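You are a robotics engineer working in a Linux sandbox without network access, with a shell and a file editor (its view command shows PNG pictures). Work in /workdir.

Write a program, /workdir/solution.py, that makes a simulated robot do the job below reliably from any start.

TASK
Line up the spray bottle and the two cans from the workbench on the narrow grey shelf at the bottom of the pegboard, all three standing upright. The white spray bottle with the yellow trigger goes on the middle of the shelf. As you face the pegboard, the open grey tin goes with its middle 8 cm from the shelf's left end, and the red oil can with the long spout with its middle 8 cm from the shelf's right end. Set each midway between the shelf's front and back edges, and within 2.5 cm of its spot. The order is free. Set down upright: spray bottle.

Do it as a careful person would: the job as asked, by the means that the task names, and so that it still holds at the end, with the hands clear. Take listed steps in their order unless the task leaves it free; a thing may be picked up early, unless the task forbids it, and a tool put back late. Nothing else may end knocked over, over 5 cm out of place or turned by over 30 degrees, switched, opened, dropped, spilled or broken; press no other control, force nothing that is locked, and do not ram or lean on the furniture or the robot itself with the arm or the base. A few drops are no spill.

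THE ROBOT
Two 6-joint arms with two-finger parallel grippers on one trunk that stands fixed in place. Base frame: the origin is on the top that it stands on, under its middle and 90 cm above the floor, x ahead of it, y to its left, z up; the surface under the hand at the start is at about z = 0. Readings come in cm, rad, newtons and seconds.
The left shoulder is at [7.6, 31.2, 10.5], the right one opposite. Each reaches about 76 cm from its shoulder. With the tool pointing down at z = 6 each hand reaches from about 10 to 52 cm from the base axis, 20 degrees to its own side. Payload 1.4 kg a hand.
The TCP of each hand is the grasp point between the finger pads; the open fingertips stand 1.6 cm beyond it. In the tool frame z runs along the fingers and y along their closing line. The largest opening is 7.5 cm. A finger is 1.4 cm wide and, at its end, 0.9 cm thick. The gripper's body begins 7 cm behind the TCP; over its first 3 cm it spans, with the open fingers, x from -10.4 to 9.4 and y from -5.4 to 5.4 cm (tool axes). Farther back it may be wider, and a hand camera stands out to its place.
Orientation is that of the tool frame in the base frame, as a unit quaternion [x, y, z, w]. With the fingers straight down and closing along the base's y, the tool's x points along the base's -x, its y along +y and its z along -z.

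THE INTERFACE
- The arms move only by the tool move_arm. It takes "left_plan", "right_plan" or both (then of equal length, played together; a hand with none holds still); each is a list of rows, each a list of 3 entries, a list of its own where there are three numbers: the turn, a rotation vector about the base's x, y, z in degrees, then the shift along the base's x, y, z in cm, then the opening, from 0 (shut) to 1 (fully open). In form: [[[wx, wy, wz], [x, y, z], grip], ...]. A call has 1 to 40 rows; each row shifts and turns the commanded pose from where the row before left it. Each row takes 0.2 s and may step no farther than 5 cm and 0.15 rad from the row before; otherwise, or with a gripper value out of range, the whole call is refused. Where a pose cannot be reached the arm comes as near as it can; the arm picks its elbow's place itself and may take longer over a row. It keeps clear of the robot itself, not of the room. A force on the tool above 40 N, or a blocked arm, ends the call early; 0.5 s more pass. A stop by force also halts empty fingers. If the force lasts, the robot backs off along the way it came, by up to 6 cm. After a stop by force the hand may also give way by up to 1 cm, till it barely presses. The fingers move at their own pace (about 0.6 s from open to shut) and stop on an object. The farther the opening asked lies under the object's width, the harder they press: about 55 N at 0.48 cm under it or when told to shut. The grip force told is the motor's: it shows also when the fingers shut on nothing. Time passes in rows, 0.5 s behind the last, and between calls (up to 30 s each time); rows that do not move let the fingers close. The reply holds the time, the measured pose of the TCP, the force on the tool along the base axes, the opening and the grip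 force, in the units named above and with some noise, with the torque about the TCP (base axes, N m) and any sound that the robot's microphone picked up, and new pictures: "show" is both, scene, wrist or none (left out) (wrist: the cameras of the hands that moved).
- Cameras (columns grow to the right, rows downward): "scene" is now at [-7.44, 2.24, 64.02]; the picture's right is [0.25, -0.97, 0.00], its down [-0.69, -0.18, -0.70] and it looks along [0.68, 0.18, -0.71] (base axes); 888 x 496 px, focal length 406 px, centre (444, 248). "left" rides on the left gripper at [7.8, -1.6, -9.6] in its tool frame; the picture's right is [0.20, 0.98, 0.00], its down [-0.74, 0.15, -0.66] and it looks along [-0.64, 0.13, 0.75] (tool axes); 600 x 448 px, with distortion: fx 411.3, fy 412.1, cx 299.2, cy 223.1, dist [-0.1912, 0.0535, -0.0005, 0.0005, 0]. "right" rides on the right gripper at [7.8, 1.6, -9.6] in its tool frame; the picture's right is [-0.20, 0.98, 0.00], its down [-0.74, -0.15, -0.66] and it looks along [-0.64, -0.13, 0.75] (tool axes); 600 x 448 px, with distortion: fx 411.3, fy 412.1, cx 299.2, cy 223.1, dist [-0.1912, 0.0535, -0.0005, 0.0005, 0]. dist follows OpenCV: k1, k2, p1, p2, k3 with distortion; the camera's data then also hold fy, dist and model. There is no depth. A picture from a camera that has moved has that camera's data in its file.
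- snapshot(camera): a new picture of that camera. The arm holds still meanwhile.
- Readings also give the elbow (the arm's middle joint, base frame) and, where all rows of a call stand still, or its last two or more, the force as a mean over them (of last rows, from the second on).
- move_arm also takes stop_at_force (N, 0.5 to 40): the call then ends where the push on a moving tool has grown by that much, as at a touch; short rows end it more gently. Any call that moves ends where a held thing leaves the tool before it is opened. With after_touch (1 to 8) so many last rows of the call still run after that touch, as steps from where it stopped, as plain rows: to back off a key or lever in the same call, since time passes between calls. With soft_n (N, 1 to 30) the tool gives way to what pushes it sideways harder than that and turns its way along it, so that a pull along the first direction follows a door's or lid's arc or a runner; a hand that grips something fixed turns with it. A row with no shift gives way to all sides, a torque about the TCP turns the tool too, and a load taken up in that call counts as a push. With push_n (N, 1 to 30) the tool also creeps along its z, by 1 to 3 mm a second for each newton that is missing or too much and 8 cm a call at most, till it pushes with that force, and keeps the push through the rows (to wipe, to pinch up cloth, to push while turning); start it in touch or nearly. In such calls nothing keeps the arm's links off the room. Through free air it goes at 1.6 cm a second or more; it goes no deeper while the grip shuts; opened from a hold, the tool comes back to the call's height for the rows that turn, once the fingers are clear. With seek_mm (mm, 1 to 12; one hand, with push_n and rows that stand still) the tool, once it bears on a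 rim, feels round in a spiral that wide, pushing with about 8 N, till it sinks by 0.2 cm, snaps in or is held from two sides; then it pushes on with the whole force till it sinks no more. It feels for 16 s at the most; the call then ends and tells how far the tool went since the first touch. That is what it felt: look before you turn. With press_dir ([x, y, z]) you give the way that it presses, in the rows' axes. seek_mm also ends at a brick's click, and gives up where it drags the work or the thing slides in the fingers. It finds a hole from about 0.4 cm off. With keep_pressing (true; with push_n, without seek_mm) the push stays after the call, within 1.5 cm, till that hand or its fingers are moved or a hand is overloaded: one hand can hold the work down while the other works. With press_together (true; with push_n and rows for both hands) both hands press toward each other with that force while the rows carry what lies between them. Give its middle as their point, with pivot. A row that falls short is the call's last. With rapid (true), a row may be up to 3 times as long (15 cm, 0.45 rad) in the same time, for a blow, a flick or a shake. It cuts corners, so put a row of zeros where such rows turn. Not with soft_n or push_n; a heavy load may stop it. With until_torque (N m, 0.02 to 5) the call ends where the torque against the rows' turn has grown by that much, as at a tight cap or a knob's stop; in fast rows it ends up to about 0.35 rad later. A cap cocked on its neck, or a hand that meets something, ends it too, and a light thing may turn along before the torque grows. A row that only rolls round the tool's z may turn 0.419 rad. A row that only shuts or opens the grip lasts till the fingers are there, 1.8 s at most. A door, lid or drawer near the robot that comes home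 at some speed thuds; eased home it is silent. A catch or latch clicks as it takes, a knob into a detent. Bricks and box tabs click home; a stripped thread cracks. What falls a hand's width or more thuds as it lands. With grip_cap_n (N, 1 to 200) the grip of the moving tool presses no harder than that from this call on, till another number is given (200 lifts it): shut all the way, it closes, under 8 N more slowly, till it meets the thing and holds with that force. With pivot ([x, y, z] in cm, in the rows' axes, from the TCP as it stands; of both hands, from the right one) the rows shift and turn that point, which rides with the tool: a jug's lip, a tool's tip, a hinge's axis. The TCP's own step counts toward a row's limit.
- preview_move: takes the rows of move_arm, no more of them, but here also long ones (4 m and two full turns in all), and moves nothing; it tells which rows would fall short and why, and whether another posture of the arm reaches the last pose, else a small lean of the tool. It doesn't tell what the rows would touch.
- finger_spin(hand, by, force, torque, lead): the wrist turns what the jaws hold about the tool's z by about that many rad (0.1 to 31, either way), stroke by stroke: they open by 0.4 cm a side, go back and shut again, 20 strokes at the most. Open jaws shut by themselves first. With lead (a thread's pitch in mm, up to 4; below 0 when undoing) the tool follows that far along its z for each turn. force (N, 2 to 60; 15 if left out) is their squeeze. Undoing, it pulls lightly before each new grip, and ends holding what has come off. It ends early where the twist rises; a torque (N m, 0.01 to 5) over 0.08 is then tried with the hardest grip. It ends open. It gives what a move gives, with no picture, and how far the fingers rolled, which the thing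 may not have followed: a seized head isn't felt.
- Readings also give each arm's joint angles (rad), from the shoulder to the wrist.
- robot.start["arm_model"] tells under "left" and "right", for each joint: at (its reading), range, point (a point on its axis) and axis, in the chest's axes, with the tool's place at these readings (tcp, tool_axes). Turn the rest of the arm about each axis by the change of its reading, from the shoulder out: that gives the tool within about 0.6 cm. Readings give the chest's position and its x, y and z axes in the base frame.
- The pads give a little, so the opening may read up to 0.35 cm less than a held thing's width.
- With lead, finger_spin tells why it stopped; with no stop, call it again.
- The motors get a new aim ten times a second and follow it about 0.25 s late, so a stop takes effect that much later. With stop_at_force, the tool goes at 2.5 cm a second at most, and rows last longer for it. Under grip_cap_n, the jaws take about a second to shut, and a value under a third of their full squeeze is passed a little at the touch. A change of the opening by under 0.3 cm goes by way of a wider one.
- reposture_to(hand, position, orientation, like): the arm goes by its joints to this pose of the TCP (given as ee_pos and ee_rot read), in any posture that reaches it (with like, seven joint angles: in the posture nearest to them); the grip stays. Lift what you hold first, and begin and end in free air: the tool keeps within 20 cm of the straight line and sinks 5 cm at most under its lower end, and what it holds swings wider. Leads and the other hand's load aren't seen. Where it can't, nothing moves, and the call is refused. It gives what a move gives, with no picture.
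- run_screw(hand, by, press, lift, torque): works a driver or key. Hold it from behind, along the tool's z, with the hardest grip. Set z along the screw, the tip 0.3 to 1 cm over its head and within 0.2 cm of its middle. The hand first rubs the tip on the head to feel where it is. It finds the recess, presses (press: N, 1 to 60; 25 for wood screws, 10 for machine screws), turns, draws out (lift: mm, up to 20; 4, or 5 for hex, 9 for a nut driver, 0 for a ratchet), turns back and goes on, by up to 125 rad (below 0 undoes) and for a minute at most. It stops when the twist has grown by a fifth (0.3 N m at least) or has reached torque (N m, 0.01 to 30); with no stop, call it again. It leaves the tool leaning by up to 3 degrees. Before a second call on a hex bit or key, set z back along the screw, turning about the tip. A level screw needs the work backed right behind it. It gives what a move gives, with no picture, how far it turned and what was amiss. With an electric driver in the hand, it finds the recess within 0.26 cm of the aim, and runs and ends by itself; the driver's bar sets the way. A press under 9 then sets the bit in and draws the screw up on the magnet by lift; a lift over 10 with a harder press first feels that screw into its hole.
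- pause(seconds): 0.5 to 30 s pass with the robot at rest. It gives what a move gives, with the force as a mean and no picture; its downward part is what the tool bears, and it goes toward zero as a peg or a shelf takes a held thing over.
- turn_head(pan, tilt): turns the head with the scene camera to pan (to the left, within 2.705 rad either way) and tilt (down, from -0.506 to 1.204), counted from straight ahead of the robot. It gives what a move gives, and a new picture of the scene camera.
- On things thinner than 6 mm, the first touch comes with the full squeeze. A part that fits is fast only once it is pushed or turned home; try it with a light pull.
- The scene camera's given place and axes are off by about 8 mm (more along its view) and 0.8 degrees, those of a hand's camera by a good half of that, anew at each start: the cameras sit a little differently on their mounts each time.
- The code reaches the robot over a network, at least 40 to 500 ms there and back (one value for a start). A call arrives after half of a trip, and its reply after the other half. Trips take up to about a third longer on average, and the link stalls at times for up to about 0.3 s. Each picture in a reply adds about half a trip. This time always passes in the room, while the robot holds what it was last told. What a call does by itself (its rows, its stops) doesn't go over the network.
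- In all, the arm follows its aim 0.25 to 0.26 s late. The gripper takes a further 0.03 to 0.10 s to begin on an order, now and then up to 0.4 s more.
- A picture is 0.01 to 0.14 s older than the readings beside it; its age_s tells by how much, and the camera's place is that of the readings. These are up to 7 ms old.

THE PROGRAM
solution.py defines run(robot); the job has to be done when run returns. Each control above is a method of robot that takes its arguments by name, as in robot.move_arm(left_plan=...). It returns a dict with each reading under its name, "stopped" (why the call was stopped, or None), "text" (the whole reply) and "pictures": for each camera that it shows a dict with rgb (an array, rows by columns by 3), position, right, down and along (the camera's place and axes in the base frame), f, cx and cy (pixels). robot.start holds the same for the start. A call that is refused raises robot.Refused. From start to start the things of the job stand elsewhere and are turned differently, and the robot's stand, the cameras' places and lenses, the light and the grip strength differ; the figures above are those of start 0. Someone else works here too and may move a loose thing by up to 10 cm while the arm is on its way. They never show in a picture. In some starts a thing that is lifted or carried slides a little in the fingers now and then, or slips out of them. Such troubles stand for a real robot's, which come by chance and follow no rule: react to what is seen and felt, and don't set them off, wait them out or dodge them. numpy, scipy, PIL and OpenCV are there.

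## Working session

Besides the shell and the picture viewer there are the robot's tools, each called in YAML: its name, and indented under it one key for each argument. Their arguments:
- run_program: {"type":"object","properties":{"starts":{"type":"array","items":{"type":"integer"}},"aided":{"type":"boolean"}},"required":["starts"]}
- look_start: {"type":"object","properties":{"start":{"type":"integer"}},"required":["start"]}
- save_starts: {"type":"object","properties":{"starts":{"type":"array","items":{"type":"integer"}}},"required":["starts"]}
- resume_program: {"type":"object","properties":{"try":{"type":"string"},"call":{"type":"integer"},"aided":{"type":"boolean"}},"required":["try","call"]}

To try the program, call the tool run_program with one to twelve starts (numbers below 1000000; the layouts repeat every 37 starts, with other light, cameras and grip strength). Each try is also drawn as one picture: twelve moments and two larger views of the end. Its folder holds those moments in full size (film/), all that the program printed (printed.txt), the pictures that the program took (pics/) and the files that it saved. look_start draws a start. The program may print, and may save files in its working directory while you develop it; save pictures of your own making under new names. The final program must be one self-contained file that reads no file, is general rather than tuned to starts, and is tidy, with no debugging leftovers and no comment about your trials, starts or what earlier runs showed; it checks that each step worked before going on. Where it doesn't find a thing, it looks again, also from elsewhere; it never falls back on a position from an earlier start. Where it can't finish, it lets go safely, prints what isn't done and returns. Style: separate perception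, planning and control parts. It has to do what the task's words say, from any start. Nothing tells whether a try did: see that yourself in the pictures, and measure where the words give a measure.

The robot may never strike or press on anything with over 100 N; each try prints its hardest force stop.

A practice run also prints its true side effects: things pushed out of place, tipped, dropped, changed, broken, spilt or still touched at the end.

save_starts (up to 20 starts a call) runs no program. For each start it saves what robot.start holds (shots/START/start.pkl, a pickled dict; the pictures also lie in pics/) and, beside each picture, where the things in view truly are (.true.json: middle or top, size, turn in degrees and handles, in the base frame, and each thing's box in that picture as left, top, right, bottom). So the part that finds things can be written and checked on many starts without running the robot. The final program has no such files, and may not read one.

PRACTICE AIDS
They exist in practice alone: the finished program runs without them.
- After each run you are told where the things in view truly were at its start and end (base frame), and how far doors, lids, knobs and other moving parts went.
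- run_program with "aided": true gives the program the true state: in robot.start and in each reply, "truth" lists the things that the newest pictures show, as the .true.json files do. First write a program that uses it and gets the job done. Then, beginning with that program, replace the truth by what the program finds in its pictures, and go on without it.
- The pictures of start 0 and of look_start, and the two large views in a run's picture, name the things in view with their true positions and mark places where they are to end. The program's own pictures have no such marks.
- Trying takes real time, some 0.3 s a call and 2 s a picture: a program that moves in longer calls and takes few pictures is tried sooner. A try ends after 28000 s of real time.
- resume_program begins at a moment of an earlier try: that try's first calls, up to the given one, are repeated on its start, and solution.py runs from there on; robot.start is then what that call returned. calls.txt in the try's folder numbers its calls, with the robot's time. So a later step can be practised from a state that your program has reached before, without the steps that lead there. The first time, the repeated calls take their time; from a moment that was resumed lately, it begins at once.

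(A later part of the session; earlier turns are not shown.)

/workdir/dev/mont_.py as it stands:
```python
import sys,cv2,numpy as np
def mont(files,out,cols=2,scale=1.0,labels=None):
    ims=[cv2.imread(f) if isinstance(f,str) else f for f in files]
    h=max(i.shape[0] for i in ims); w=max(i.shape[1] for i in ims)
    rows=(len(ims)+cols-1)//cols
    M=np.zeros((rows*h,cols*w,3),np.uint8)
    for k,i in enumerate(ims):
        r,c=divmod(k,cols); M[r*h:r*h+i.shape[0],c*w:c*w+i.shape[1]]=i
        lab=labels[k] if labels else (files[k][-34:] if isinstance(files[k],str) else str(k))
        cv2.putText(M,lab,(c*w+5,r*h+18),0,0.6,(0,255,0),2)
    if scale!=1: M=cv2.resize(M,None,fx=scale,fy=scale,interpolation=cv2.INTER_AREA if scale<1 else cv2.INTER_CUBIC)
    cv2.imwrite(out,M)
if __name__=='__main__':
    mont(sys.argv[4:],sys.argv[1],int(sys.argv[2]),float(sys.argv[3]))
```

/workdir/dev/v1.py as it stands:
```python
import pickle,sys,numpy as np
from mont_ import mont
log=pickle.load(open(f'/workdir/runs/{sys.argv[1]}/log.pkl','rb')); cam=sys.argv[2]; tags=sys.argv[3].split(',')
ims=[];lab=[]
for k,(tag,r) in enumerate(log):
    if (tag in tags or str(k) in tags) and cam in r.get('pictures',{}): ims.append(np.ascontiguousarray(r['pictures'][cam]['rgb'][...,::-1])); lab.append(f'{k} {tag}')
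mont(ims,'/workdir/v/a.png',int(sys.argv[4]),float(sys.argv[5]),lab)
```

run_program:
  starts: [1,2,4,5,6,7,8,9]
  aided: true

```text
start 1: the program ran to its end; ended at 186 s after 85 calls; force stops 0; side effects: none; picture: runs/006_start1/film.png
truly, at the start (base frame, cm): degreaser spray bottle middle [31.9, 17.1, 11.2], turned 0.0 degrees; pegboard shelf top [47.7, 32.0, 25.8], turned -90.0 degrees; nut tin middle [44.0, 29.2, 3.0], turned 88.0 degrees; oil can middle [49.3, 7.3, 9.4], turned 174.0 degrees; bench scale middle [42.3, -35.0, 0.9], turned -90.0 degrees; clogged sanding disc middle [25.0, -19.5, 0.1], turned -60.0 degrees; bench scale tare button middle [33.7, -40.5, 1.9], slid to -0.0 (shut 0.0, open 0.2); degreaser spray bottle trigger middle [28.8, 17.1, 18.0], turned to -0.0 degrees (shut 0.0, open 20.0); ink pad lid middle [31.6, -53.9, 0.2], turned to 180.0 degrees (shut 0.0, open 180.0); ink pad middle [31.6, -61.0, 0.7], turned 0.0 degrees; blue backing pad middle [42.3, -32.0, 55.0], turned 30.0 degrees
truly, at the end (base frame, cm): degreaser spray bottle middle [47.1, 32.0, 37.0], turned 0.0 degrees; pegboard shelf top [47.7, 32.0, 25.8], turned -90.0 degrees; nut tin middle [48.0, 47.8, 28.8], turned 107.0 degrees; oil can middle [48.0, 16.0, 35.2], turned -150.0 degrees; bench scale middle [42.3, -35.0, 0.9], turned -90.0 degrees; clogged sanding disc middle [25.0, -19.5, 0.1], turned -60.0 degrees; bench scale tare button middle [33.7, -40.5, 1.9], slid to -0.0 (shut 0.0, open 0.2); degreaser spray bottle trigger middle [44.0, 32.0, 43.8], turned to -0.0 degrees (shut 0.0, open 20.0); masking tape middle [50.2, 63.8, 61.8], turned 79.0 degrees
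truly, parts that move: bench scale tare button slides from 0 (shut) to 2 (open) mm: -0 at the start, -0 to -0 on the way, -0 at the end; degreaser spray bottle trigger turns from 0 (shut) to 20 (open) degrees: -0 at the start, -0 to -0 on the way, -0 at the end; ink pad lid turns from 0 (shut) to 180 (open) degrees: 180 at the start, 180 to 180 on the way, 180 at the end
25  7.66  9.97 -6.02  0.07 10.01] miss [ 0.11 -0.05  0.05 -0.07 -0.    0.02] lead [ 0.14 -0.02  0.12] F [-3.2, 1.1, 0.0] w 6.47 0.1
   look mid holes 0 corr [0. 0. 0. 0. 0. 0.] [([49.3, 7.3, 9.4], 174.0, 0, [0.0, 18.9])]
66 pick t 143.6 [49.26  7.27  9.55 -5.94 -0.27  9.42] miss [ 0.04  0.03 -0.05  0.33  0.54 -0.06] lead [ 0.14 -0.02  0.12] F [-2.8, 1.1, -0.6] w 6.47 0.0
   look pick holes 0 corr [0. 0. 0. 0. 0. 0.] [([49.3, 7.3, 9.4], 174.0, 0, [0.0, 18.9])]
67 pick t 144.6 [49.26  7.27  9.56 -5.94 -0.27  9.42] miss [ 0.04  0.03 -0.06  0.33  0.54 -0.06] lead [ 0.14 -0.02  0.12] F [-2.4, 1.4, 0.6] w 6.47 0.0
68 shut t 146.4 [49.29  7.22  9.57 -6.05 -0.04  9.44] miss None lead [ 0.14 -0.02  0.12] F [-0.6, -0.4, 0.6] w 0.49 56.0
   look shut holes 0 corr [0. 0. 0. 0. 0. 0.] [([49.2, 7.1, 9.5], 174.0, 0, [0.0, 19.0])]
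71 up t 150.7 [49.28  7.29 10.26 -6.39  0.34 10.23] miss [ 0.02  0.01  0.14 -0.36 -0.19  0.39] lead [ 0.23 -0.08  0.57] F [1.1, -2.1, -1.3] w 0.49 56.1
   look up holes 0 corr [0. 0. 0. 0. 0. 0.] [([49.2, 7.2, 10.0], 174.0, 1, [0.5, 19.6])]
      grip [-0.05 -0.12  0.17 -0.33 -0.39 -0.38]
73 off t 161.1 [45.34 15.88 38.14 28.93  0.05 10.08] miss [ 0.04  0.25 -0.18 -0.   -0.09  1.07] lead [ 0.23 -0.08  0.57] F [-2.6, 3.1, -6.2] w 0.43 56.0
   look off holes 89 corr [-0.02 -0.32  0.01  0.4  -0.3  -0.4 ] [([44.9, 15.4, 37.6], -152.0, 1, [28.1, 47.1])]
      grip [-0.47  0.07  0.47 -0.27  0.2   0.38]
76 over t 166.4 [48.33 16.1  38.26 29.45  0.08 10.01] miss [ 0.01  0.07  0.   -0.06 -0.05  0.55] lead [0.25 0.05 0.37] F [0.8, -1.2, 0.1] w 0.43 55.9
   look over holes 67 corr [ 0.05 -0.02 -0.02 -0.11  0.05 -0.08] [([48.0, 15.9, 37.7], -150.0, 1, [28.2, 47.2])]
      grip [-0.41  0.03  0.47 -0.12 -0.17 -0.53]
78 touch t 170.1 [48.35 16.08 35.84 29.46 -0.06 10.13] miss [-0.08  0.1  -0.07  0.12 -0.08  0.54] lead [0.25 0.05 0.37] F [-2.1, 2.0, -4.9] w 0.43 55.6
79 down t 171.5 [48.23 16.07 35.76 29.55 -0.68  9.23] miss [0.04 0.11 0.01 0.2  1.   0.45] lead [ 0.14 -0.02  0.12] F [1.5, -2.4, 4.2] w 0.43 56.6
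   look down holes 55 corr [ 0.1   0.23  0.09  0.   -0.02  0.33] [([47.9, 16.1, 35.3], -150.0, 1, [25.8, 44.8])]
81 open t 174.8 [48.34 16.31 35.85 29.88 -0.68  9.21] miss None lead [ 0.14 -0.02  0.12] F [-0.2, 1.6, 0.0] w 3.21 0.1
   look exit holes 96 corr [-0.04  0.05  0.    0.2  -0.2  -0.02] [([48.0, 16.0, 35.2], -150.0, 0, [25.8, 44.7])]
   look home holes 83 corr [-0.33 -0.46  0.16 -1.61 -0.22  0.53] [([48.0, 16.0, 35.2], -150.0, 0, [25.8, 44.7])]

start 2: the program ran to its end; ended at 169 s after 88 calls; force stops 0; side effects: none; picture: runs/006_start2/film.png
truly, at the start (base frame, cm): degreaser spray bottle middle [30.2, 19.8, 11.2], turned 0.0 degrees; pegboard shelf top [52.7, 27.0, 25.8], turned -90.0 degrees; nut tin middle [41.2, 31.4, 3.0], turned -81.0 degrees; oil can middle [48.0, 11.7, 9.4], turned -105.0 degrees; degreaser spray bottle trigger middle [27.1, 19.8, 18.0], turned to -0.0 degrees (shut 0.0, open 20.0); clogged sanding disc middle [30.0, -24.5, 0.1], turned -60.0 degrees; bench scale middle [47.3, -40.0, 0.9], turned -90.0 degrees; bench scale tare button middle [38.7, -45.5, 1.9], slid to -0.0 (shut 0.0, open 0.2); socket switch middle [58.4, -45.5, 18.7], turned to -7.0 degrees (shut -7.0, open 7.0); ink pad lid middle [36.6, -58.9, 0.2], turned to 180.0 degrees (shut 0.0, open 180.0); rubber stamp middle [26.8, -63.0, 3.9], turned -90.0 degrees; ink pad middle [36.6, -66.0, 0.7], turned 0.0 degrees; blue backing pad middle [47.3, -37.0, 55.0], turned 30.0 degrees
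truly, at the end (base frame, cm): degreaser spray bottle middle [51.8, 27.0, 37.0], turned 0.0 degrees; pegboard shelf top [52.7, 27.0, 25.8], turned -90.0 degrees; nut tin middle [52.8, 42.9, 28.8], turned -69.0 degrees; oil can middle [53.0, 11.0, 35.2], turned -44.0 degrees; clogged sanding disc middle [30.0, -24.5, 0.1], turned -60.0 degrees; bench scale middle [47.3, -40.0, 0.9], turned -90.0 degrees; bench scale tare button middle [38.7, -45.5, 1.9], slid to -0.0 (shut 0.0, open 0.2); socket switch middle [58.4, -45.5, 18.7], turned to -7.0 degrees (shut -7.0, open 7.0); degreaser spray bottle trigger middle [48.7, 27.0, 43.8], turned to -0.0 degrees (shut 0.0, open 20.0)
truly, parts that move: degreaser spray bottle trigger turns from 0 (shut) to 20 (open) degrees: -0 at the start, -0 to -0 on the way, -0 at the end; bench scale tare button slides from 0 (shut) to 2 (open) mm: -0 at the start, -0 to -0 on the way, -0 at the end; socket switch turns from -7 (shut) to 7 (open) degrees: -7 at the start, -7 to -7 on the way, -7 at the end; ink pad lid turns from 0 (shut) to 180 (open) degrees: 180 at the start, 180 to 180 on the way, 180 at the end
] F [-2.9, 0.8, 0.0] w 6.49 0.1
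   look mid holes 17 corr [-0.01  0.01 -0.05 -0.12 -0.03  0.03] [([48.0, 11.7, 9.4], -105.0, 0, [0.0, 18.9])]
68 pick t 130.8 [ 48.    11.73   9.39 -29.99  -0.06   9.84] miss [ 0.   -0.03  0.11  0.13  0.11 -0.01] lead [0.02 0.01 0.12] F [-2.2, 1.1, 0.5] w 6.49 0.0
   look pick holes 19 corr [-0.01 -0.02  0.01 -0.04  0.07  0.03] [([48.0, 11.7, 9.4], -105.0, 0, [0.0, 18.9])]
69 pick t 131.6 [ 47.99  11.7    9.42 -29.96  -0.13   9.88] miss [ 0.01 -0.    0.08  0.17  0.03 -0.04] lead [0.02 0.01 0.12] F [-2.7, 1.6, 1.3] w 6.49 0.1
70 shut t 133.4 [ 48.08  11.65   9.55 -30.14  -0.13   9.81] miss None lead [0.02 0.01 0.12] F [-0.8, 0.3, 0.0] w 0.47 57.1
   look shut holes 54 corr [ 0.03  0.02 -0.02  0.1  -0.17  0.11] [([48.0, 11.7, 9.5], -105.0, 0, [0.0, 18.9])]
73 up t 137.0 [ 48.03  11.74  10.18 -29.86  -0.1   10.34] miss [-0.03 -0.04  0.22 -0.08 -0.35 -0.14] lead [ 0.08 -0.08  0.57] F [0.8, -1.2, -2.1] w 0.47 57.0
   look up holes 57 corr [-0.05 -0.03 -0.07  0.07  0.12 -0.09] [([47.9, 11.7, 10.1], -105.0, 1, [0.5, 19.6])]
      grip [-0.02  0.07 -0.04 -0.49  0.03  0.04]
75 off t 146.3 [50.64 10.95 37.93 29.78 -0.    9.67] miss [-0.2   0.11 -0.17 -0.16  0.29  0.22] lead [ 0.08 -0.08  0.57] F [2.7, -4.2, 1.1] w 0.47 57.1
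   look off holes 77 corr [ 0.02 -0.22  0.03 -0.03  0.17 -0.62] [([50.6, 10.7, 37.9], -45.0, 1, [28.4, 47.4])]
      grip [ 0.01  0.07  0.    0.18  0.01 -0.84]
79 over t 151.5 [53.   11.09 38.02 30.    0.15  9.92] miss [-0.04 -0.05 -0.21 -0.17 -0.   -0.  ] lead [-0.1   0.14  0.41] F [-1.1, 0.7, -3.3] w 0.47 57.1
   look over holes 61 corr [ 0.03  0.02  0.    0.05  0.07 -0.03] [([53.0, 11.1, 37.9], -44.0, 1, [28.4, 47.4])]
      grip [ 0.02  0.03  0.07  0.07  0.15 -0.94]
81 touch t 154.9 [52.95 11.03 35.4  29.99  0.07 10.  ] miss [-0.02 -0.02 -0.03 -0.07 -0.03  0.01] lead [-0.1   0.14  0.41] F [4.2, -3.8, 2.3] w 0.47 56.8
82 down t 156.1 [53.02 11.11 35.33 30.18 -0.09  9.96] miss [-0.09 -0.1   0.04  0.06  0.08 -0.18] lead [0.02 0.01 0.12] F [-0.5, -0.3, 1.5] w 0.47 56.9
   look down holes 45 corr [-0.01  0.03  0.09 -0.02 -0.13  0.07] [([52.9, 11.1, 35.3], -44.0, 1, [25.8, 44.8])]
84 open t 158.5 [53.04 11.09 35.44 30.24 -0.35  9.81] miss None lead [0.02 0.01 0.12] F [-3.1, 3.0, -2.5] w 3.16 0.1
   look exit holes 92 corr [ 0.09  0.18 -0.05 -0.07  0.    0.27] [([53.0, 11.0, 35.2], -44.0, 0, [25.8, 44.7])]
   look home holes 101 corr [-0.04  0.    0.02 -0.05 -0.22 -0.15] [([53.0, 11.0, 35.2], -44.0, 0, [25.8, 44.7])]

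start 4: the program ran to its end; ended at 191 s after 88 calls; force stops 0; side effects: none; picture: runs/006_start4/film.png
truly, at the start (base frame, cm): degreaser spray bottle middle [40.2, 18.2, 11.2], turned 0.0 degrees; pegboard shelf top [52.7, 27.0, 25.8], turned -90.0 degrees; nut tin middle [38.1, 29.1, 3.0], turned 172.0 degrees; oil can middle [46.2, 7.3, 9.4], turned -74.0 degrees; degreaser spray bottle trigger middle [37.1, 18.2, 18.0], turned to -0.0 degrees (shut 0.0, open 20.0); clogged sanding disc middle [30.0, -24.5, 0.1], turned -60.0 degrees; bench scale middle [47.3, -40.0, 0.9], turned -90.0 degrees; bench scale tare button middle [38.7, -45.5, 1.9], slid to -0.0 (shut 0.0, open 0.2); socket switch middle [58.4, -45.5, 18.7], turned to -7.0 degrees (shut -7.0, open 7.0)
truly, at the end (base frame, cm): degreaser spray bottle middle [51.7, 26.9, 37.0], turned 0.0 degrees; pegboard shelf top [52.7, 27.0, 25.8], turned -90.0 degrees; nut tin middle [53.2, 42.7, 28.8], turned -175.0 degrees; oil can middle [52.8, 11.1, 35.2], turned -14.0 degrees; clogged sanding disc middle [30.0, -24.5, 0.1], turned -60.0 degrees; bench scale middle [47.3, -40.0, 0.9], turned -90.0 degrees; bench scale tare button middle [38.7, -45.5, 1.9], slid to -0.0 (shut 0.0, open 0.2); socket switch middle [58.4, -45.5, 18.7], turned to -7.0 degrees (shut -7.0, open 7.0); degreaser spray bottle trigger middle [48.6, 26.9, 43.8], turned to -0.0 degrees (shut 0.0, open 20.0); masking tape middle [55.2, 58.8, 61.8], turned 79.0 degrees
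truly, parts that move: degreaser spray bottle trigger turns from 0 (shut) to 20 (open) degrees: -0 at the start, -0 to -0 on the way, -0 at the end; bench scale tare button slides from 0 (shut) to 2 (open) mm: -0 at the start, -0 to -0 on the way, -0 at the end; socket switch turns from -7 (shut) to 7 (open) degrees: -7 at the start, -7 to -7 on the way, -7 at the end
 F [-3.4, 2.1, 1.0] w 6.47 0.1
   look mid holes 20 corr [ 0.   -0.02  0.04  0.08 -0.17 -0.09] [([46.2, 7.3, 9.4], -74.0, 0, [0.0, 18.9])]
64 pick t 141.3 [ 46.4    7.31   9.47 -28.85   0.15   9.43] miss [-0.2  -0.01  0.03  0.14  0.57 -0.14] lead [0.11 0.02 0.13] F [-1.5, 0.6, 0.7] w 6.47 0.1
   look pick holes 16 corr [-0.02 -0.07  0.05  0.11 -0.03  0.01] [([46.2, 7.3, 9.4], -74.0, 0, [0.0, 18.9])]
66 pick t 144.0 [ 46.34   7.37   9.52 -28.75   0.1    9.75] miss [-0.14 -0.07 -0.02  0.03  0.26 -0.25] lead [-0.04  0.07  0.11] F [1.8, -1.3, 0.0] w 6.47 0.0
67 shut t 145.7 [ 46.27   7.42   9.48 -28.87  -0.17  10.03] miss None lead [-0.04  0.07  0.11] F [-2.1, 0.0, 0.5] w 0.46 55.6
   look shut holes 27 corr [-0.06 -0.12 -0.03 -0.17  0.01 -0.13] [([46.2, 7.2, 9.5], -74.0, 0, [0.0, 18.9])]
71 up t 151.4 [ 46.22   7.25  10.44 -28.96  -0.07  10.02] miss [-0.02  0.05 -0.04  0.05 -0.05 -0.04] lead [ 0.15 -0.06  0.81] F [-1.1, -0.8, -3.0] w 0.46 55.8
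   look up holes 34 corr [ 0.01  0.11 -0.07  0.06  0.19  0.24] [([46.2, 7.3, 10.4], -73.0, 1, [0.9, 19.9])]
      grip [-0.05  0.06 -0.09 -0.23  0.08 -0.71]
74 off t 162.8 [50.47 11.06 37.91 30.12 -0.2   9.96] miss [-0.11  0.01 -0.2   0.15  0.13 -0.12] lead [0.1  0.05 0.25] F [-3.7, 2.9, -5.3] w 0.46 55.9
   look off holes 71 corr [-0.23 -0.36  0.33  0.33 -0.55 -0.51] [([50.3, 10.7, 38.2], -15.0, 1, [28.7, 47.7])]
      grip [-0.05 -0.01 -0.02  0.35 -0.61 -0.39]
79 over t 170.6 [52.86 10.87 37.49 29.67  0.4  10.19] miss [-0.02  0.13  0.29 -0.26 -0.37  0.33] lead [-0.06  0.19  0.15] F [4.2, -4.3, 2.2] w 0.46 55.9
   look over holes 50 corr [ 0.1   0.08 -0.06  0.07  0.08  0.19] [([53.0, 11.0, 37.4], -15.0, 0, [27.9, 46.8])]
      grip [-0.02 -0.05 -0.04  0.12  0.47 -0.22]
81 touch t 174.4 [52.87 11.   35.32 30.06 -0.15  9.55] miss [-0.   -0.05 -0.06 -0.09  0.46 -0.06] lead [-0.06  0.19  0.15] F [2.8, -3.6, 4.4] w 0.46 56.1
82 down t 175.9 [52.82 11.07 35.25 30.4   0.2  10.14] miss [ 0.05 -0.11  0.01 -0.11 -0.22 -0.4 ] lead [-0.04  0.07  0.11] F [-3.0, 3.8, -4.5] w 0.46 56.1
   look down holes 48 corr [-0.02  0.08  0.08 -0.07 -0.04  0.03] [([52.8, 11.2, 35.3], -14.0, 1, [25.8, 44.8])]
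84 open t 178.9 [52.81 11.1  35.31 30.28 -0.23 10.15] miss None lead [-0.04  0.07  0.11] F [-0.2, -0.9, 1.4] w 3.16 0.1
   look exit holes 90 corr [ 0.01  0.1   0.04  0.09 -0.13  0.08] [([52.8, 11.1, 35.2], -14.0, 0, [25.8, 44.7])]
   look home holes 98 corr [-0.19 -0.63 -0.13 -2.64 -0.66  0.8 ] [([52.8, 11.1, 35.2], -14.0, 0, [25.8, 44.7])]

start 5: the program ran to its end; ended at 166 s after 80 calls; force stops 1, the hardest at 43 N; side effects: spray tipped; spray is still touched; picture: runs/006_start5/film.png
truly, at the start (base frame, cm): degreaser spray bottle middle [50.5, 12.5, 11.2], turned 0.0 degrees; pegboard shelf top [52.7, 22.0, 25.8], turned -90.0 degrees; nut tin middle [36.0, 28.8, 3.0], turned 85.0 degrees; oil can middle [51.6, 1.0, 9.4], turned 17.0 degrees; clogged sanding disc middle [30.0, -29.5, 0.1], turned -60.0 degrees; bench scale middle [47.3, -45.0, 0.9], turned -90.0 degrees; degreaser spray bottle trigger middle [47.4, 12.5, 18.0], turned to -0.0 degrees (shut 0.0, open 20.0); ink pad lid middle [36.6, -63.9, 0.2], turned to 180.0 degrees (shut 0.0, open 180.0); blue backing pad middle [47.3, -42.0, 55.0], turned 30.0 degrees; ink pad middle [36.6, -71.0, 0.7], turned 0.0 degrees
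truly, at the end (base frame, cm): degreaser spray bottle middle [47.8, 22.0, 35.3], turned -1.0 degrees; nut tin middle [53.2, 38.0, 28.8], turned 99.0 degrees; oil can middle [53.0, 6.1, 35.2], turned 45.0 degrees; degreaser spray bottle trigger middle [50.0, 21.8, 42.4], turned to -0.0 degrees (shut 0.0, open 20.0); clogged sanding disc middle [30.0, -29.5, 0.1], turned -60.0 degrees; bench scale middle [47.3, -45.0, 0.9], turned -90.0 degrees; spanner middle [55.8, 5.6, 57.2], turned 168.0 degrees; masking tape middle [55.2, 53.8, 61.8], turned 79.0 degrees
truly, parts that move: degreaser spray bottle trigger turns from 0 (shut) to 20 (open) degrees: -0 at the start, -0 to -0 on the way, -0 at the end; ink pad lid turns from 0 (shut) to 180 (open) degrees: 180 at the start, 180 to 180 on the way, 180 at the end
orr [-0.18 -0.78 -0.11 -4.4  -1.12  1.4 ] [([53.0, 6.1, 35.2], 45.0, 0, [25.8, 44.7])]
== spray bottle 29.043956270947024 [ 50.8  12.5  17.1  -0.    0.  -10. ] [ 52.3  22.   42.9  -0.    0.  -10. ] 3.16
61 entry t 130.9 [44.81 12.51 15.76 -0.34 -0.04 -9.47] miss [ 0.08 -0.01  0.29  0.04 -0.53  0.34] lead [-0.02 -0.11 -0.17] F [-1.7, 3.0, 1.8] w 7.51 0.1
   look entry holes 60 corr [ 0.5   0.6   0.32  1.13 -0.49  1.3 ] [([50.5, 12.5, 11.2], 0.0, 0, [0.0, 22.5])]
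63 mid t 134.1 [47.74 12.62 16.57  0.41  0.2  -9.95] miss [ 0.11 -0.12  0.01 -0.2  -0.05 -0.41] lead [-0.02 -0.11 -0.17] F [-3.4, 1.3, 0.3] w 7.51 0.1
   look mid holes 28 corr [-0.05 -0.16  0.02 -0.03  0.04 -0.19] [([50.5, 12.5, 11.2], 0.0, 0, [0.0, 22.5])]
65 pick t 137.2 [50.67 12.62 17.06  0.22  0.01 -9.73] miss [ 0.13 -0.12  0.04 -0.01 -0.27 -0.22] lead [-0.02 -0.11 -0.17] F [-2.8, 1.5, 0.5] w 7.51 0.0
   look pick holes 0 corr [0. 0. 0. 0. 0. 0.] [([50.5, 12.5, 11.2], 0.0, 0, [0.0, 22.5])]
66 pick t 138.2 [50.68 12.62 17.06  0.22  0.01 -9.73] miss [ 0.12 -0.12  0.04 -0.   -0.27 -0.22] lead [-0.02 -0.11 -0.17] F [-2.5, 0.7, 0.9] w 7.51 0.1
67 shut t 140.1 [50.74 12.55 16.91  0.06  0.18 -9.72] miss None lead [-0.02 -0.11 -0.17] F [-0.9, -1.0, 0.5] w 3.21 58.6
   look shut holes 0 corr [0. 0. 0. 0. 0. 0.] [([50.5, 12.5, 11.2], 0.0, 0, [0.0, 22.5])]
72 up t 146.3 [50.88 12.58 17.28  0.22  0.85 -8.64] miss [-0.08 -0.08  0.72 -0.85 -1.36 -0.23] lead [ 0.01 -0.1   1.72] F [-1.0, 1.3, -2.3] w 3.21 58.9
   look up holes 0 corr [0. 0. 0. 0. 0. 0.] [([50.4, 12.6, 11.4], 0.0, 2, [0.0, 22.8])]
      grip [ 0.18 -0.01  0.03  0.93  1.36  0.31]
77 off t 160.4 [ 50.11  21.97  45.11  -0.2   -0.34 -10.48] miss [-0.12  0.02  0.32  0.34  0.48  0.2 ] lead [-0.45  0.07  3.  ] F [-2.6, -1.7, -0.4] w 2.37 58.6
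   look off holes 96 corr [-0.14 -0.51 -0.36 -0.79  0.84 -0.12] [([46.7, 21.3, 35.5], -1.0, 28, [23.3, 47.8])]
      grip [ 2.96  0.23  3.4  -1.14  0.34  0.69]
MISHAP the arm was stopped (stopped in row 13 (left hand): the force on the tool passed its limit at 43 N (the readings are from after the stop); the commanded pose is now the measured one) t: 165.0
left_ee_pos: [52.42, 21.67, 45.53]
left_ee_rot: [0.021, 0.693, 0.022, 0.72]
left_contact_force: [-0.1, -0.3, -3.4]
left_ft_torque: [-0.05, -0.28, -0.03]
left_grip_width: 2.39
left_grasp_force: 59.0
left_joint angles: [0.283, -0.026, 0.0, 1.337, 0.222, 1.852, -0.072]
left_elbow: [7.15, 29.66
   look mishap holes 43 corr [-0.05 -0.05  0.18  0.04 -0.05 -0.14] []

start 6: the program ran to its end; ended at 30 s after 18 calls; force stops 0; side effects: tub is still touched; picture: runs/006_start6/film.png
truly, at the start (base frame, cm): degreaser spray bottle middle [21.6, 18.0, 11.2], turned 0.0 degrees; pegboard shelf top [47.7, 32.0, 25.8], turned -90.0 degrees; nut tin middle [38.6, 37.2, 3.0], turned -178.0 degrees; oil can middle [32.9, -4.9, 9.4], turned -86.0 degrees; bench scale middle [42.3, -35.0, 0.9], turned -90.0 degrees; clogged sanding disc middle [25.0, -19.5, 0.1], turned -60.0 degrees; bench scale tare button middle [33.7, -40.5, 1.9], slid to -0.0 (shut 0.0, open 0.2); degreaser spray bottle trigger middle [18.5, 18.0, 18.0], turned to -0.0 degrees (shut 0.0, open 20.0); ink pad lid middle [31.6, -53.9, 0.2], turned to 180.0 degrees (shut 0.0, open 180.0); rubber stamp middle [21.8, -58.0, 3.9], turned -90.0 degrees; ink pad middle [31.6, -61.0, 0.7], turned 0.0 degrees
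truly, at the end (base frame, cm): degreaser spray bottle middle [21.6, 18.0, 11.2], turned 0.0 degrees; pegboard shelf top [47.7, 32.0, 25.8], turned -90.0 degrees; nut tin middle [40.5, 37.4, 3.1], turned -179.0 degrees; oil can middle [32.9, -4.9, 9.4], turned -86.0 degrees; bench scale middle [42.3, -35.0, 0.9], turned -90.0 degrees; clogged sanding disc middle [25.0, -19.5, 0.1], turned -60.0 degrees; bench scale tare button middle [33.7, -40.5, 1.9], slid to -0.0 (shut 0.0, open 0.2); degreaser spray bottle trigger middle [18.5, 18.0, 18.0], turned to -0.0 degrees (shut 0.0, open 20.0); blue backing pad middle [42.3, -32.0, 55.0], turned 30.0 degrees
truly, parts that move: bench scale tare button slides from 0 (shut) to 2 (open) mm: -0 at the start, -0 to -0 on the way, -0 at the end; degreaser spray bottle trigger turns from 0 (shut) to 20 (open) degrees: -0 at the start, -0 to -0 on the way, -0 at the end; ink pad lid turns from 0 (shut) to 180 (open) degrees: 180 at the start, 180 to 180 on the way, 180 at the end
board [53.89 32.74  0.  ] 0.3438950209899311 [47.7, 32.0, 25.8]
2 home t 5.5 [24.38 48.46 32.96 15.06  0.26 42.37] miss [ 0.02 -0.06  0.04 -0.16 -0.42 -0.07] lead [0. 0. 0.] F [-0.4, -1.7, -2.7] w 7.51 0.0
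mount 0.9285023347162442 [  8.57  -1.47 -10.28]
   look home holes 133 corr [-0.7   0.67  0.39  1.46 -0.75  0.99] []
== grey tin 11.937006081780146 [37.93 41.28  5.3  17.    0.   36.  ] [47.37 52.1  31.1  15.    0.   36.  ] 0.3979798960124121
6 entry t 14.0 [33.28 39.9   8.87 16.43  0.09 36.45] miss [ 0.   -0.04 -0.05  0.04 -0.45  0.57] lead [0. 0. 0.] F [-1.3, 0.2, 1.1] w 4.21 0.0
   look entry holes 9 corr [ 0.32  1.39  0.21 -0.2  -0.15  2.23] [([38.6, 37.2, 3.0], -178.0, 0, [0.0, 6.0])]
8 mid t 17.1 [35.61 40.54  7.08 16.91 -0.13 36.18] miss [-0.    0.04 -0.02  0.18 -0.14  0.1 ] lead [0. 0. 0.] F [0.5, 0.2, 1.1] w 4.21 0.0
   look mid holes 0 corr [0. 0. 0. 0. 0. 0.] [([38.6, 37.2, 3.0], -178.0, 0, [0.0, 6.0])]
13 pick t 23.8 [38.5  41.41  5.79 17.36 -0.24 34.48] miss [-0.57 -0.13 -0.49 -0.22  1.53 -0.36] lead [-1.61 -0.22 -1.57] F [0.6, 0.5, 6.7] w 4.21 0.1
   look pick holes 0 corr [0. 0. 0. 0. 0. 0.] [([40.6, 37.5, 3.1], -179.0, 1, [0.0, 6.2])]
MISHAP the arm was stopped (None) t: 28.4
left_ee_pos: [38.05, 38.79, 4.72]
left_ee_rot: [-0.107, 0.888, 0.049, 0.445]
left_contact_force: [-0.4, 1.5, 10.6]
left_ft_torque: [-0.38, 0.01, 0.03]
left_grip_width: 4.21
left_grasp_force: 0.5
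left_joint angles: [-0.288, -0.257, 0.0, 2.627, -0.155, 1.525, -0.024]
left_elbow: [1.66, 28.69, 
   look mishap holes 0 corr [0. 0. 0. 0. 0. 0.] []

start 7: the program crashed; ended at 1 s after 1 calls; force stops 0; side effects: none; picture: runs/006_start7/film.png
truly, at the start (base frame, cm): degreaser spray bottle middle [30.7, 21.0, 11.2], turned 1.0 degrees; nut tin middle [31.2, 44.8, 3.0], turned 98.0 degrees; oil can middle [42.7, 18.5, 9.4], turned 99.0 degrees; degreaser spray bottle trigger middle [27.7, 20.9, 18.0], turned to -0.0 degrees (shut 0.0, open 20.0); bench scale tare button middle [38.7, -35.5, 1.9], slid to -0.0 (shut 0.0, open 0.2); bench scale middle [47.3, -30.0, 0.9], turned -90.0 degrees; clogged sanding disc middle [30.0, -14.5, 0.1], turned -60.0 degrees; ink pad lid middle [36.6, -48.9, 0.2], turned to 180.0 degrees (shut 0.0, open 180.0); ink pad middle [36.6, -56.0, 0.7], turned 0.0 degrees; measuring jug middle [47.8, -69.0, 7.3], turned -120.0 degrees; blue backing pad middle [47.3, -27.0, 55.0], turned 30.0 degrees
truly, at the end (base frame, cm): degreaser spray bottle middle [30.7, 21.0, 11.2], turned 1.0 degrees; nut tin middle [31.2, 44.8, 3.0], turned 98.0 degrees; oil can middle [42.7, 18.5, 9.4], turned 99.0 degrees; degreaser spray bottle trigger middle [27.7, 20.9, 18.0], turned to -0.0 degrees (shut 0.0, open 20.0); bench scale tare button middle [38.7, -35.5, 1.9], slid to -0.0 (shut 0.0, open 0.2); bench scale middle [47.3, -30.0, 0.9], turned -90.0 degrees; clogged sanding disc middle [30.0, -14.5, 0.1], turned -60.0 degrees; ink pad lid middle [36.6, -48.9, 0.2], turned to 180.0 degrees (shut 0.0, open 180.0); ink pad middle [36.6, -56.0, 0.7], turned 0.0 degrees; measuring jug middle [47.8, -69.0,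 7.3], turned -120.0 degrees; blue backing pad middle [47.3, -27.0, 55.0], turned 30.0 degrees
truly, parts that move: degreaser spray bottle trigger turns from 0 (shut) to 20 (open) degrees: -0 at the start, -0 to -0 on the way, -0 at the end; bench scale tare button slides from 0 (shut) to 2 (open) mm: -0 at the start, -0 to -0 on the way, -0 at the end; ink pad lid turns from 0 (shut) to 180 (open) degrees: 180 at the start, 180 to 180 on the way, 180 at the end
Traceback (most recent call last):
  File "solution.py", line 1258, in run
    w.head_gauge(h.reading); t=spy.truth['pegboard shelf']['top']; print('board',w.board[:3,3],np.degrees(heading(w.board)),t)
                               ~~~~~~~~~^^^^^^^^^^^^^^^^^^
KeyError: 'pegboard shelf'

start 8: the program ran to its end; ended at 173 s after 80 calls; force stops 0; side effects: none; picture: runs/006_start8/film.png
truly, at the start (base frame, cm): degreaser spray bottle middle [36.2, 15.5, 11.2], turned 0.0 degrees; pegboard shelf top [47.7, 22.0, 25.8], turned -90.0 degrees; nut tin middle [35.5, 28.6, 3.0], turned 3.0 degrees; oil can middle [25.6, -6.8, 9.4], turned 171.0 degrees; clogged sanding disc middle [25.0, -29.5, 0.1], turned -60.0 degrees; bench scale middle [42.3, -45.0, 0.9], turned -90.0 degrees; bench scale tare button middle [33.7, -50.5, 1.9], slid to -0.0 (shut 0.0, open 0.2); degreaser spray bottle trigger middle [33.1, 15.5, 18.0], turned to -0.0 degrees (shut 0.0, open 20.0); ink pad lid middle [31.6, -63.9, 0.2], turned to 180.0 degrees (shut 0.0, open 180.0); blue backing pad middle [42.3, -42.0, 55.0], turned 30.0 degrees
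truly, at the end (base frame, cm): degreaser spray bottle middle [47.0, 21.9, 37.0], turned 0.0 degrees; pegboard shelf top [47.7, 22.0, 25.8], turned -90.0 degrees; nut tin middle [48.0, 37.9, 28.8], turned 25.0 degrees; oil can middle [48.0, 5.9, 35.2], turned -94.0 degrees; clogged sanding disc middle [25.0, -29.5, 0.1], turned -60.0 degrees; bench scale middle [42.3, -45.0, 0.9], turned -90.0 degrees; bench scale tare button middle [33.7, -50.5, 1.9], slid to -0.0 (shut 0.0, open 0.2); degreaser spray bottle trigger middle [43.9, 21.9, 43.8], turned to -0.0 degrees (shut 0.0, open 20.0); ink pad lid middle [31.6, -63.9, 0.2], turned to 180.0 degrees (shut 0.0, open 180.0); masking tape middle [50.2, 53.8, 61.8], turned 79.0 degrees
truly, parts that move: bench scale tare button slides from 0 (shut) to 2 (open) mm: -0 at the start, -0 to -0 on the way, -0 at the end; degreaser spray bottle trigger turns from 0 (shut) to 20 (open) degrees: -0 at the start, -0 to -0 on the way, -0 at the end; ink pad lid turns from 0 (shut) to 180 (open) degrees: 180 at the start, 180 to 180 on the way, 180 at the end; socket switch turns from -7 (shut) to 7 (open) degrees: -7 at the start, -7 to -7 on the way, -7 at the end; second socket switch turns from -7 (shut) to 7 (open) degrees: 7 at the start, 7 to 7 on the way, 7 at the end
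23] miss [-0.08 -0.09 -0.02 -0.28  0.48 -0.14] lead [0.08 0.01 0.21] F [-1.8, 2.1, 1.0] w 6.45 0.0
   look mid holes 10 corr [ 0.06  0.   -0.01  0.03 -0.1   0.09] [([25.6, -6.8, 9.4], 171.0, 0, [0.0, 18.9])]
62 pick t 132.4 [ 25.57  -6.72   9.55 -83.96   0.86  10.35] miss [ 0.03 -0.08 -0.05 -0.44  0.82 -0.04] lead [0.08 0.01 0.21] F [-1.4, 1.6, 1.7] w 6.45 0.0
   look pick holes 0 corr [0. 0. 0. 0. 0. 0.] [([25.6, -6.8, 9.4], 171.0, 0, [0.0, 18.9])]
63 pick t 133.4 [ 25.58  -6.72   9.56 -84.06   0.73  10.35] miss [ 0.02 -0.08 -0.06 -0.42  0.69  0.06] lead [0.08 0.01 0.21] F [-0.8, 1.9, 0.9] w 6.45 0.0
64 shut t 135.2 [ 25.67  -6.81   9.64 -83.69   0.53  10.03] miss None lead [0.08 0.01 0.21] F [-0.5, 1.1, -0.5] w 0.45 51.6
   look shut holes 0 corr [0. 0. 0. 0. 0. 0.] [([25.5, -6.8, 9.5], 172.0, 0, [0.0, 18.9])]
67 up t 139.6 [ 25.6   -6.7   11.85 -83.63  -0.02  10.62] miss [ 0.   -0.1   0.15 -0.61 -0.08 -0.37] lead [ 0.16 -0.11  0.43] F [-0.8, 1.3, -1.4] w 0.45 51.7
   look up holes 0 corr [0. 0. 0. 0. 0. 0.] [([25.3, -6.7, 11.6], 172.0, 1, [2.1, 21.2])]
      grip [-0.3  -0.04  0.18 -0.6  -0.17 -0.63]
69 off t 150.3 [45.38  6.2  38.07 14.9   0.11 10.16] miss [-0.02  0.09 -0.09 -0.06 -0.18  0.1 ] lead [ 0.16 -0.11  0.43] F [0.5, -2.1, 2.2] w 0.42 51.4
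   look off holes 68 corr [-0.44 -0.46  0.41 -0.21 -0.85 -0.74] [([45.0, 5.7, 37.8], -95.0, 1, [28.3, 47.3])]
      grip [-0.02 -0.06  0.62  0.51 -0.15  4.17]
71 over t 153.9 [47.9   5.95 38.59 15.17 -0.37 10.16] miss [-0.05  0.07 -0.18  0.4  -0.06 -0.17] lead [ 0.16 -0.11  0.43] F [-3.2, 3.9, -4.7] w 0.42 51.7
   look over holes 46 corr [-0.03 -0.02  0.03 -0.12  0.1  -0.1 ] [([47.9, 5.9, 37.9], -94.0, 2, [28.4, 47.5])]
      grip [-0.03 -0.03  0.67 -0.13 -0.59  4.16]
73 touch t 157.5 [47.96  5.83 36.09 15.06 -0.26 10.6 ] miss [-0.09  0.2  -0.13  0.4  -0.51 -0.06] lead [ 0.16 -0.11  0.43] F [2.4, -3.0, 2.8] w 0.42 52.2
74 down t 159.1 [47.93  5.92 35.98 15.13 -0.41  9.94] miss [-0.07  0.11 -0.02  0.38  0.16 -0.13] lead [0.08 0.01 0.21] F [-1.8, 2.3, -3.7] w 0.42 51.9
   look down holes 46 corr [ 0.1   0.11  0.03  0.04 -0.11  0.22] [([48.1, 6.0, 35.3], -94.0, 1, [25.8, 44.9])]
76 open t 161.7 [48.01  6.04 35.91 15.5  -0.22  9.8 ] miss None lead [0.08 0.01 0.21] F [1.3, -2.8, 1.8] w 3.24 0.1
   look exit holes 82 corr [ 0.08  0.12 -0.02  0.21 -0.15  0.08] [([48.0, 5.9, 35.2], -94.0, 0, [25.8, 44.7])]
   look home holes 75 corr [-0.14 -0.7  -0.03 -3.46 -0.62  1.19] [([48.0, 5.9, 35.2], -94.0, 0, [25.8, 44.7])]

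start 9: the program ran to its end; ended at 181 s after 88 calls; force stops 0; side effects: none; picture: runs/006_start9/film.png
truly, at the start (base frame, cm): degreaser spray bottle middle [36.2, 17.2, 11.2], turned 0.0 degrees; pegboard shelf top [47.7, 22.0, 25.8], turned -90.0 degrees; nut tin middle [28.8, 30.0, 3.0], turned 172.0 degrees; oil can middle [49.3, 1.4, 9.4], turned -102.0 degrees; clogged sanding disc middle [25.0, -29.5, 0.1], turned -60.0 degrees; bench scale middle [42.3, -45.0, 0.9], turned -90.0 degrees; bench scale tare button middle [33.7, -50.5, 1.9], slid to -0.0 (shut 0.0, open 0.2); degreaser spray bottle trigger middle [33.1, 17.2, 18.0], turned to -0.0 degrees (shut 0.0, open 20.0)
truly, at the end (base frame, cm): degreaser spray bottle middle [46.9, 22.0, 37.0], turned -1.0 degrees; pegboard shelf top [47.7, 22.0, 25.8], turned -90.0 degrees; nut tin middle [48.1, 38.2, 28.8], turned 160.0 degrees; oil can middle [48.1, 5.9, 35.2], turned -75.0 degrees; clogged sanding disc middle [25.0, -29.5, 0.1], turned -60.0 degrees; bench scale middle [42.3, -45.0, 0.9], turned -90.0 degrees; bench scale tare button middle [33.7, -50.5, 1.9], slid to -0.0 (shut 0.0, open 0.2); degreaser spray bottle trigger middle [43.9, 22.1, 43.8], turned to -0.0 degrees (shut 0.0, open 20.0)
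truly, parts that move: bench scale tare button slides from 0 (shut) to 2 (open) mm: -0 at the start, -0 to -0 on the way, -0 at the end; degreaser spray bottle trigger turns from 0 (shut) to 20 (open) degrees: -0 at the start, -0 to -0 on the way, -0 at the end
[ 0.09 -0.12 -0.02] F [-2.2, 2.7, 1.8] w 6.44 0.1
   look mid holes 16 corr [-0.11 -0.21 -0.01  0.    0.08 -0.3 ] [([49.3, 1.4, 9.4], -102.0, 0, [0.0, 18.9])]
68 pick t 139.1 [ 49.31   1.37   9.53 -12.31  -0.02  10.07] miss [-0.01  0.03 -0.03  0.01 -0.08  0.31] lead [ 0.11 -0.16 -0.22] F [-3.2, 0.8, 0.7] w 6.44 0.1
   look pick holes 0 corr [0. 0. 0. 0. 0. 0.] [([49.3, 1.4, 9.4], -102.0, 0, [0.0, 18.9])]
69 pick t 140.0 [ 49.31   1.37   9.54 -12.31  -0.02  10.07] miss [-0.01  0.03 -0.04  0.01 -0.08  0.31] lead [ 0.11 -0.16 -0.22] F [-2.1, 1.1, -0.7] w 6.44 0.1
70 shut t 141.9 [ 49.35   1.39   9.48 -12.18   0.31  10.1 ] miss None lead [ 0.11 -0.16 -0.22] F [-0.8, -0.1, 0.9] w 0.49 50.9
   look shut holes 17 corr [ 0.03 -0.02  0.04  0.1  -0.09  0.03] [([49.3, 1.3, 9.5], -102.0, 0, [0.0, 18.9])]
74 up t 147.0 [ 49.26   1.35  10.38 -12.11   0.09  10.16] miss [ 0.04  0.05  0.02 -0.12 -0.14  0.11] lead [ 0.21 -0.33  0.49] F [-1.8, 0.3, -2.3] w 0.49 50.7
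   look up holes 20 corr [ 0.02  0.07 -0.08  0.05  0.03  0.12] [([49.2, 1.4, 10.2], -102.0, 1, [0.7, 19.7])]
      grip [-0.04  0.07  0.04 -0.21  0.14  0.01]
77 off t 158.3 [45.46  5.88 37.83 14.96 -0.14 10.01] miss [0.   0.17 0.   0.14 0.02 0.04] lead [ 0.27 -0.25  0.17] F [-3.0, 4.1, -5.6] w 0.49 50.3
   look off holes 67 corr [-0.31 -0.31  0.15 -0.08 -0.51 -0.09] [([45.1, 5.5, 37.9], -75.0, 1, [28.3, 47.5])]
      grip [-0.07  0.06  0.03  0.44 -0.37 -0.29]
79 over t 161.9 [47.94  6.02 37.81 15.47 -0.3  10.1 ] miss [ 0.01  0.06  0.02  0.31 -0.02 -0.47] lead [ 0.27 -0.25  0.17] F [-4.1, 2.0, -4.8] w 0.49 50.9
   look over holes 52 corr [-0.04 -0.06  0.03 -0.15 -0.06 -0.12] [([47.8, 5.9, 37.8], -75.0, 1, [28.2, 47.3])]
      grip [-0.04  0.11 -0.01 -0.08 -0.46  0.35]
81 touch t 165.6 [48.03  5.93 35.47 15.43 -0.58  9.78] miss [-0.03  0.14 -0.19  0.5   0.36 -0.43] lead [ 0.27 -0.25  0.17] F [2.6, -3.8, 3.6] w 0.49 51.1
82 down t 167.2 [48.02  5.97 35.43 14.85 -0.78  9.33] miss [-0.02  0.1  -0.14  0.58  0.84  0.15] lead [ 0.11 -0.16 -0.22] F [1.5, -3.5, 4.4] w 0.49 51.4
   look down holes 41 corr [ 0.02  0.06 -0.01  0.02  0.01 -0.02] [([48.0, 6.0, 35.3], -75.0, 2, [25.8, 44.9])]
84 open t 169.8 [48.    6.04 35.17 14.87  0.03  9.64] miss None lead [ 0.11 -0.16 -0.22] F [-2.3, 2.1, -2.3] w 3.15 0.1
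   look exit holes 77 corr [ 0.11  0.17 -0.09  0.16 -0.12  0.31] [([48.1, 5.9, 35.2], -75.0, 0, [25.8, 44.7])]
   look home holes 86 corr [-0.15 -0.38 -0.01 -2.33 -0.76  0.8 ] [([48.1, 5.9, 35.2], -75.0, 0, [25.8, 44.7])]
```

```bash
cd /workdir; for s in 1 2 4 5 8 9; do echo "--- $s"; grep -E "^==|grip|MOVED|look (entry|off)" runs/006_start$s/printed.txt | grep -v left_ | cut -c1-150 | sed 's/\[(.*//' ; done | awk '/grip/{n++; if(n%3==2) next} {print}'; cd dev; python3 v1.py 006_start6 left home,entry,mid,pick 4 0.6; cp ../v/a.png ../v/b.png;  python3 v1.py 006_start5 left 62,66,68,73,78,80 3 0.6
```

```text
--- 1
== grey tin 13.672582809516737 [43.68 33.33  5.3  13.    0.   33.  ] [47.43 52.12 31.1  15.    0.   33.  ] 0.48090414718756014
   look entry holes 23 corr [ 0.61  1.11 -0.13  0.76  1.04 -0.01] 
      grip [-0.44  0.37  0.18  0.56 -0.29  0.  ]
   look off holes 52 corr [-0.2  -0.12  0.04 -0.31  0.31  0.44] 
      grip [-0.35  1.05  0.22  0.27  0.19 -0.  ]
== spray bottle 14.581709414827655 [32.  17.1 21.  -0.   0.  -0. ] [47.1 32.  46.8 -0.   0.  -0. ] 2.4
   look entry holes 232 corr [ 0.08  0.18 -0.11 -0.68 -0.45 -0.1 ] 
      grip [ 0.21 -0.03  0.    0.59  0.47 -0.09]
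   look off holes 78 corr [-0.24 -0.22  0.12  0.07 -0.01 -0.06] 
      grip [ 0.07  0.06  0.03 -0.01 -0.11 -0.19]
== oil can 26.61862296278592 [49.3  7.3  9.5 -6.   0.  10. ] [47.9 16.  35.3 30.   0.  10. ] 0.5153846153846154
   look entry holes 0 corr [0. 0. 0. 0. 0. 0.] 
      grip [-0.05 -0.12  0.17 -0.33 -0.39 -0.38]
   look off holes 89 corr [-0.02 -0.32  0.01  0.4  -0.3  -0.4 ] 
      grip [-0.41  0.03  0.47 -0.12 -0.17 -0.53]
--- 2
== grey tin 11.570075822932544 [41.1  35.54  5.3   9.    0.   36.  ] [52.37 47.1  31.1  15.    0.   36.  ] 0.4102422613766161
   look entry holes 0 corr [0. 0. 0. 0. 0. 0.] 
      grip [ 0.15 -0.36 -0.05 -0.2   0.    0.  ]
   look off holes 51 corr [ 0.01 -0.08 -0.07 -0.04 -0.03  0.12] 
      grip [ 0.23 -0.33 -0.12 -0.17 -0.16 -0.  ]
== spray bottle 13.099365603896823 [30.3 19.8 21.  -0.   0.  -0. ] [52.1 27.  46.8 -0.   0.  -0. ] 2.4
   look entry holes 292 corr [ 0.03  0.32  0.01 -0.85 -0.28 -0.08] 
      grip [ 0.24 -0.27  0.21  1.03  0.67  0.29]
   look off holes 85 corr [-0.06 -0.18 -0.23 -0.34  0.64  0.01] 
      grip [ 0.06 -0.02  0.24 -0.41 -0.29 -0.01]
== oil can 17.466868230476315 [ 48.   11.7   9.5 -30.    0.   10. ] [52.9 11.  35.3 30.   0.  10. ] 0.5107503156783204
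   look entry holes 28 corr [ 0.16 -0.   -0.11  0.16  0.32  0.44] 
      grip [-0.02  0.07 -0.04 -0.49  0.03  0.04]
   look off holes 77 corr [ 0.02 -0.22  0.03 -0.03  0.17 -0.62] 
      grip [ 0.02  0.03  0.07  0.07  0.15 -0.94]
--- 4
== spray bottle 11.211998881410414 [40.3 18.2 21.  -0.   0.  -0. ] [52.1 27.  46.8 -0.   0.  -0. ] 2.4
   look entry holes 176 corr [ 0.86  0.86 -0.13  2.13 -0.01  1.02] 
      grip [ 0.13 -0.06  0.21  0.07 -0.19  0.07]
   look off holes 79 corr [-0.36 -0.18  0.14 -0.38  0.09 -0.14] 
      grip [ 0.93  0.04  1.59 -0.07  0.57  0.08]
== grey tin 11.598859929267729 [38.15 33.24  5.3   7.    0.   36.  ] [52.37 47.1  31.1  15.    0.   36.  ] 0.3979798960124121
   look entry holes 22 corr [ 0.24  0.17  0.17  0.44 -0.08  0.25] 
      grip [ 0.33  0.2   0.16  0.31 -0.37  0.  ]
   look off holes 49 corr [-0.18 -0.04  0.12 -0.24 -0.07  0.33] 
      grip [ 0.75  0.35  0.2   0.23  0.22 -0.  ]
== oil can 17.846776303796794 [ 46.2   7.3   9.5 -29.    0.   10. ] [52.9 11.  35.3 30.   0.  10. ] 0.5428283759607222
   look entry holes 28 corr [ 0.21  0.29  0.11  0.29 -0.4   0.48] 
      grip [-0.05  0.06 -0.09 -0.23  0.08 -0.71]
   look off holes 71 corr [-0.23 -0.36  0.33  0.33 -0.55 -0.51] 
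      grip [-0.02 -0.05 -0.04  0.12  0.47 -0.22]
--- 5
== grey tin 11.703633163142255 [35.83 32.93  5.3  10.    0.   36.  ] [52.37 42.1  31.1  15.    0.   36.  ] 0.3979798960124108
   look entry holes 10 corr [0.56 0.96 0.18 1.61 0.62 0.17] 
      grip [-0.17  0.33  0.02  0.42 -0.3   0.  ]
   look off holes 45 corr [-0.59 -0.5   0.37 -0.45 -0.31  0.3 ] 
      grip [-0.32  0.2  -0.09  0.06  0.03 -0.  ]
== oil can 27.342186461098105 [ 51.6   1.    9.5 -13.    0.   10. ] [52.9  6.  35.3 15.   0.  10. ] 0.5243393930036758
   look entry holes 16 corr [ 0.31  0.18  0.37  1.11 -1.06  0.48] 
      grip [ 0.02 -0.1  -0.01  0.48  0.52  0.03]
   look off holes 119 corr [-0.48 -0.3   0.24  0.32 -0.69 -0.4 ] 
      grip [-0.01 -0.08  0.59  0.12  0.28 -0.09]
== spray bottle 29.043956270947024 [ 50.8  12.5  17.1  -0.    0.  -10. ] [ 52.3  22.   42.9  -0.    0.  -10. ] 3.16
   look entry holes 60 corr [ 0.5   0.6   0.32  1.13 -0.49  1.3 ] 
      grip [ 0.18 -0.01  0.03  0.93  1.36  0.31]
   look off holes 96 corr [-0.14 -0.51 -0.36 -0.79  0.84 -0.12] 
--- 8
== grey tin 11.585175115187134 [35.84 32.72  5.3   3.    0.   36.  ] [47.37 42.1  31.1  15.    0.   36.  ] 0.4102422613766161
   look entry holes 0 corr [0. 0. 0. 0. 0. 0.] 
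      grip [-0.44 -0.09  0.22  1.21  0.75 -0.01]
   look off holes 46 corr [-0.37 -0.09  0.2  -0.29 -0.02  0.42] 
      grip [-0.29 -0.25  0.1  -0.35  1.1   0.  ]
== spray bottle 13.619094902315945 [36.3 15.5 21.  -0.   0.  -0. ] [47.1 22.  46.8 -0.   0.  -0. ] 2.4
   look entry holes 194 corr [ 0.25  0.48 -0.03  0.66 -0.79  0.74] 
      grip [ 0.21 -0.15  0.23  0.77  0.45  0.06]
   look off holes 88 corr [-0.39 -0.04 -0.03 -0.45  0.48  0.  ] 
      grip [ 0.45  0.06  0.64 -0.69  0.55  0.81]
== oil can 27.72160542534825 [ 25.6  -6.8   9.5 -84.    0.   10. ] [47.9  6.  35.3 15.   0.  10. ] 0.497196470461822
   look entry holes 17 corr [ 0.55  0.06 -0.02  0.28 -0.81  0.97] 
      grip [-0.3  -0.04  0.18 -0.6  -0.17 -0.63]
   look off holes 68 corr [-0.44 -0.46  0.41 -0.21 -0.85 -0.74] 
      grip [-0.02 -0.06  0.62  0.51 -0.15  4.17]
--- 9
== spray bottle 12.7560336384028 [36.3 17.2 21.  -0.   0.  -0. ] [47.1 22.  46.8 -0.   0.  -0. ] 2.4
   look entry holes 237 corr [-0.02 -0.21  0.33 -0.45 -0.93  0.55] 
      grip [ 0.1  -0.05  0.08  0.26  0.52  0.74]
   look off holes 90 corr [-0.55 -0.1   0.   -0.41  0.44  0.1 ] 
      grip [ 0.5   0.21  0.56 -0.75  1.29  0.09]
== grey tin 15.713959742694826 [26.77 33.61  5.3  37.    0.   36.  ] [47.37 42.1  31.1  15.    0.   36.  ] 0.41024226137661746
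   look entry holes 46 corr [ 0.47  0.29  0.27  0.6  -1.16 -0.21] 
      grip [ 1.02  0.42 -1.17 -0.02 -0.03 -0.  ]
   look off holes 49 corr [-0.43 -0.15  1.5   0.28 -2.08  0.7 ] 
      grip [ 0.64  0.68  0.12 -0.96  1.76  0.01]
== oil can 28.43425638686483 [ 49.3   1.4   9.5 -12.    0.   10. ] [47.9  6.  35.3 15.   0.  10. ] 0.5172408349898869
   look entry holes 21 corr [ 0.39 -0.04  0.2   0.75 -0.52  0.6 ] 
      grip [-0.04  0.07  0.04 -0.21  0.14  0.01]
   look off holes 67 corr [-0.31 -0.31  0.15 -0.08 -0.51 -0.09] 
      grip [-0.07  0.06  0.03  0.44 -0.37 -0.29]
```

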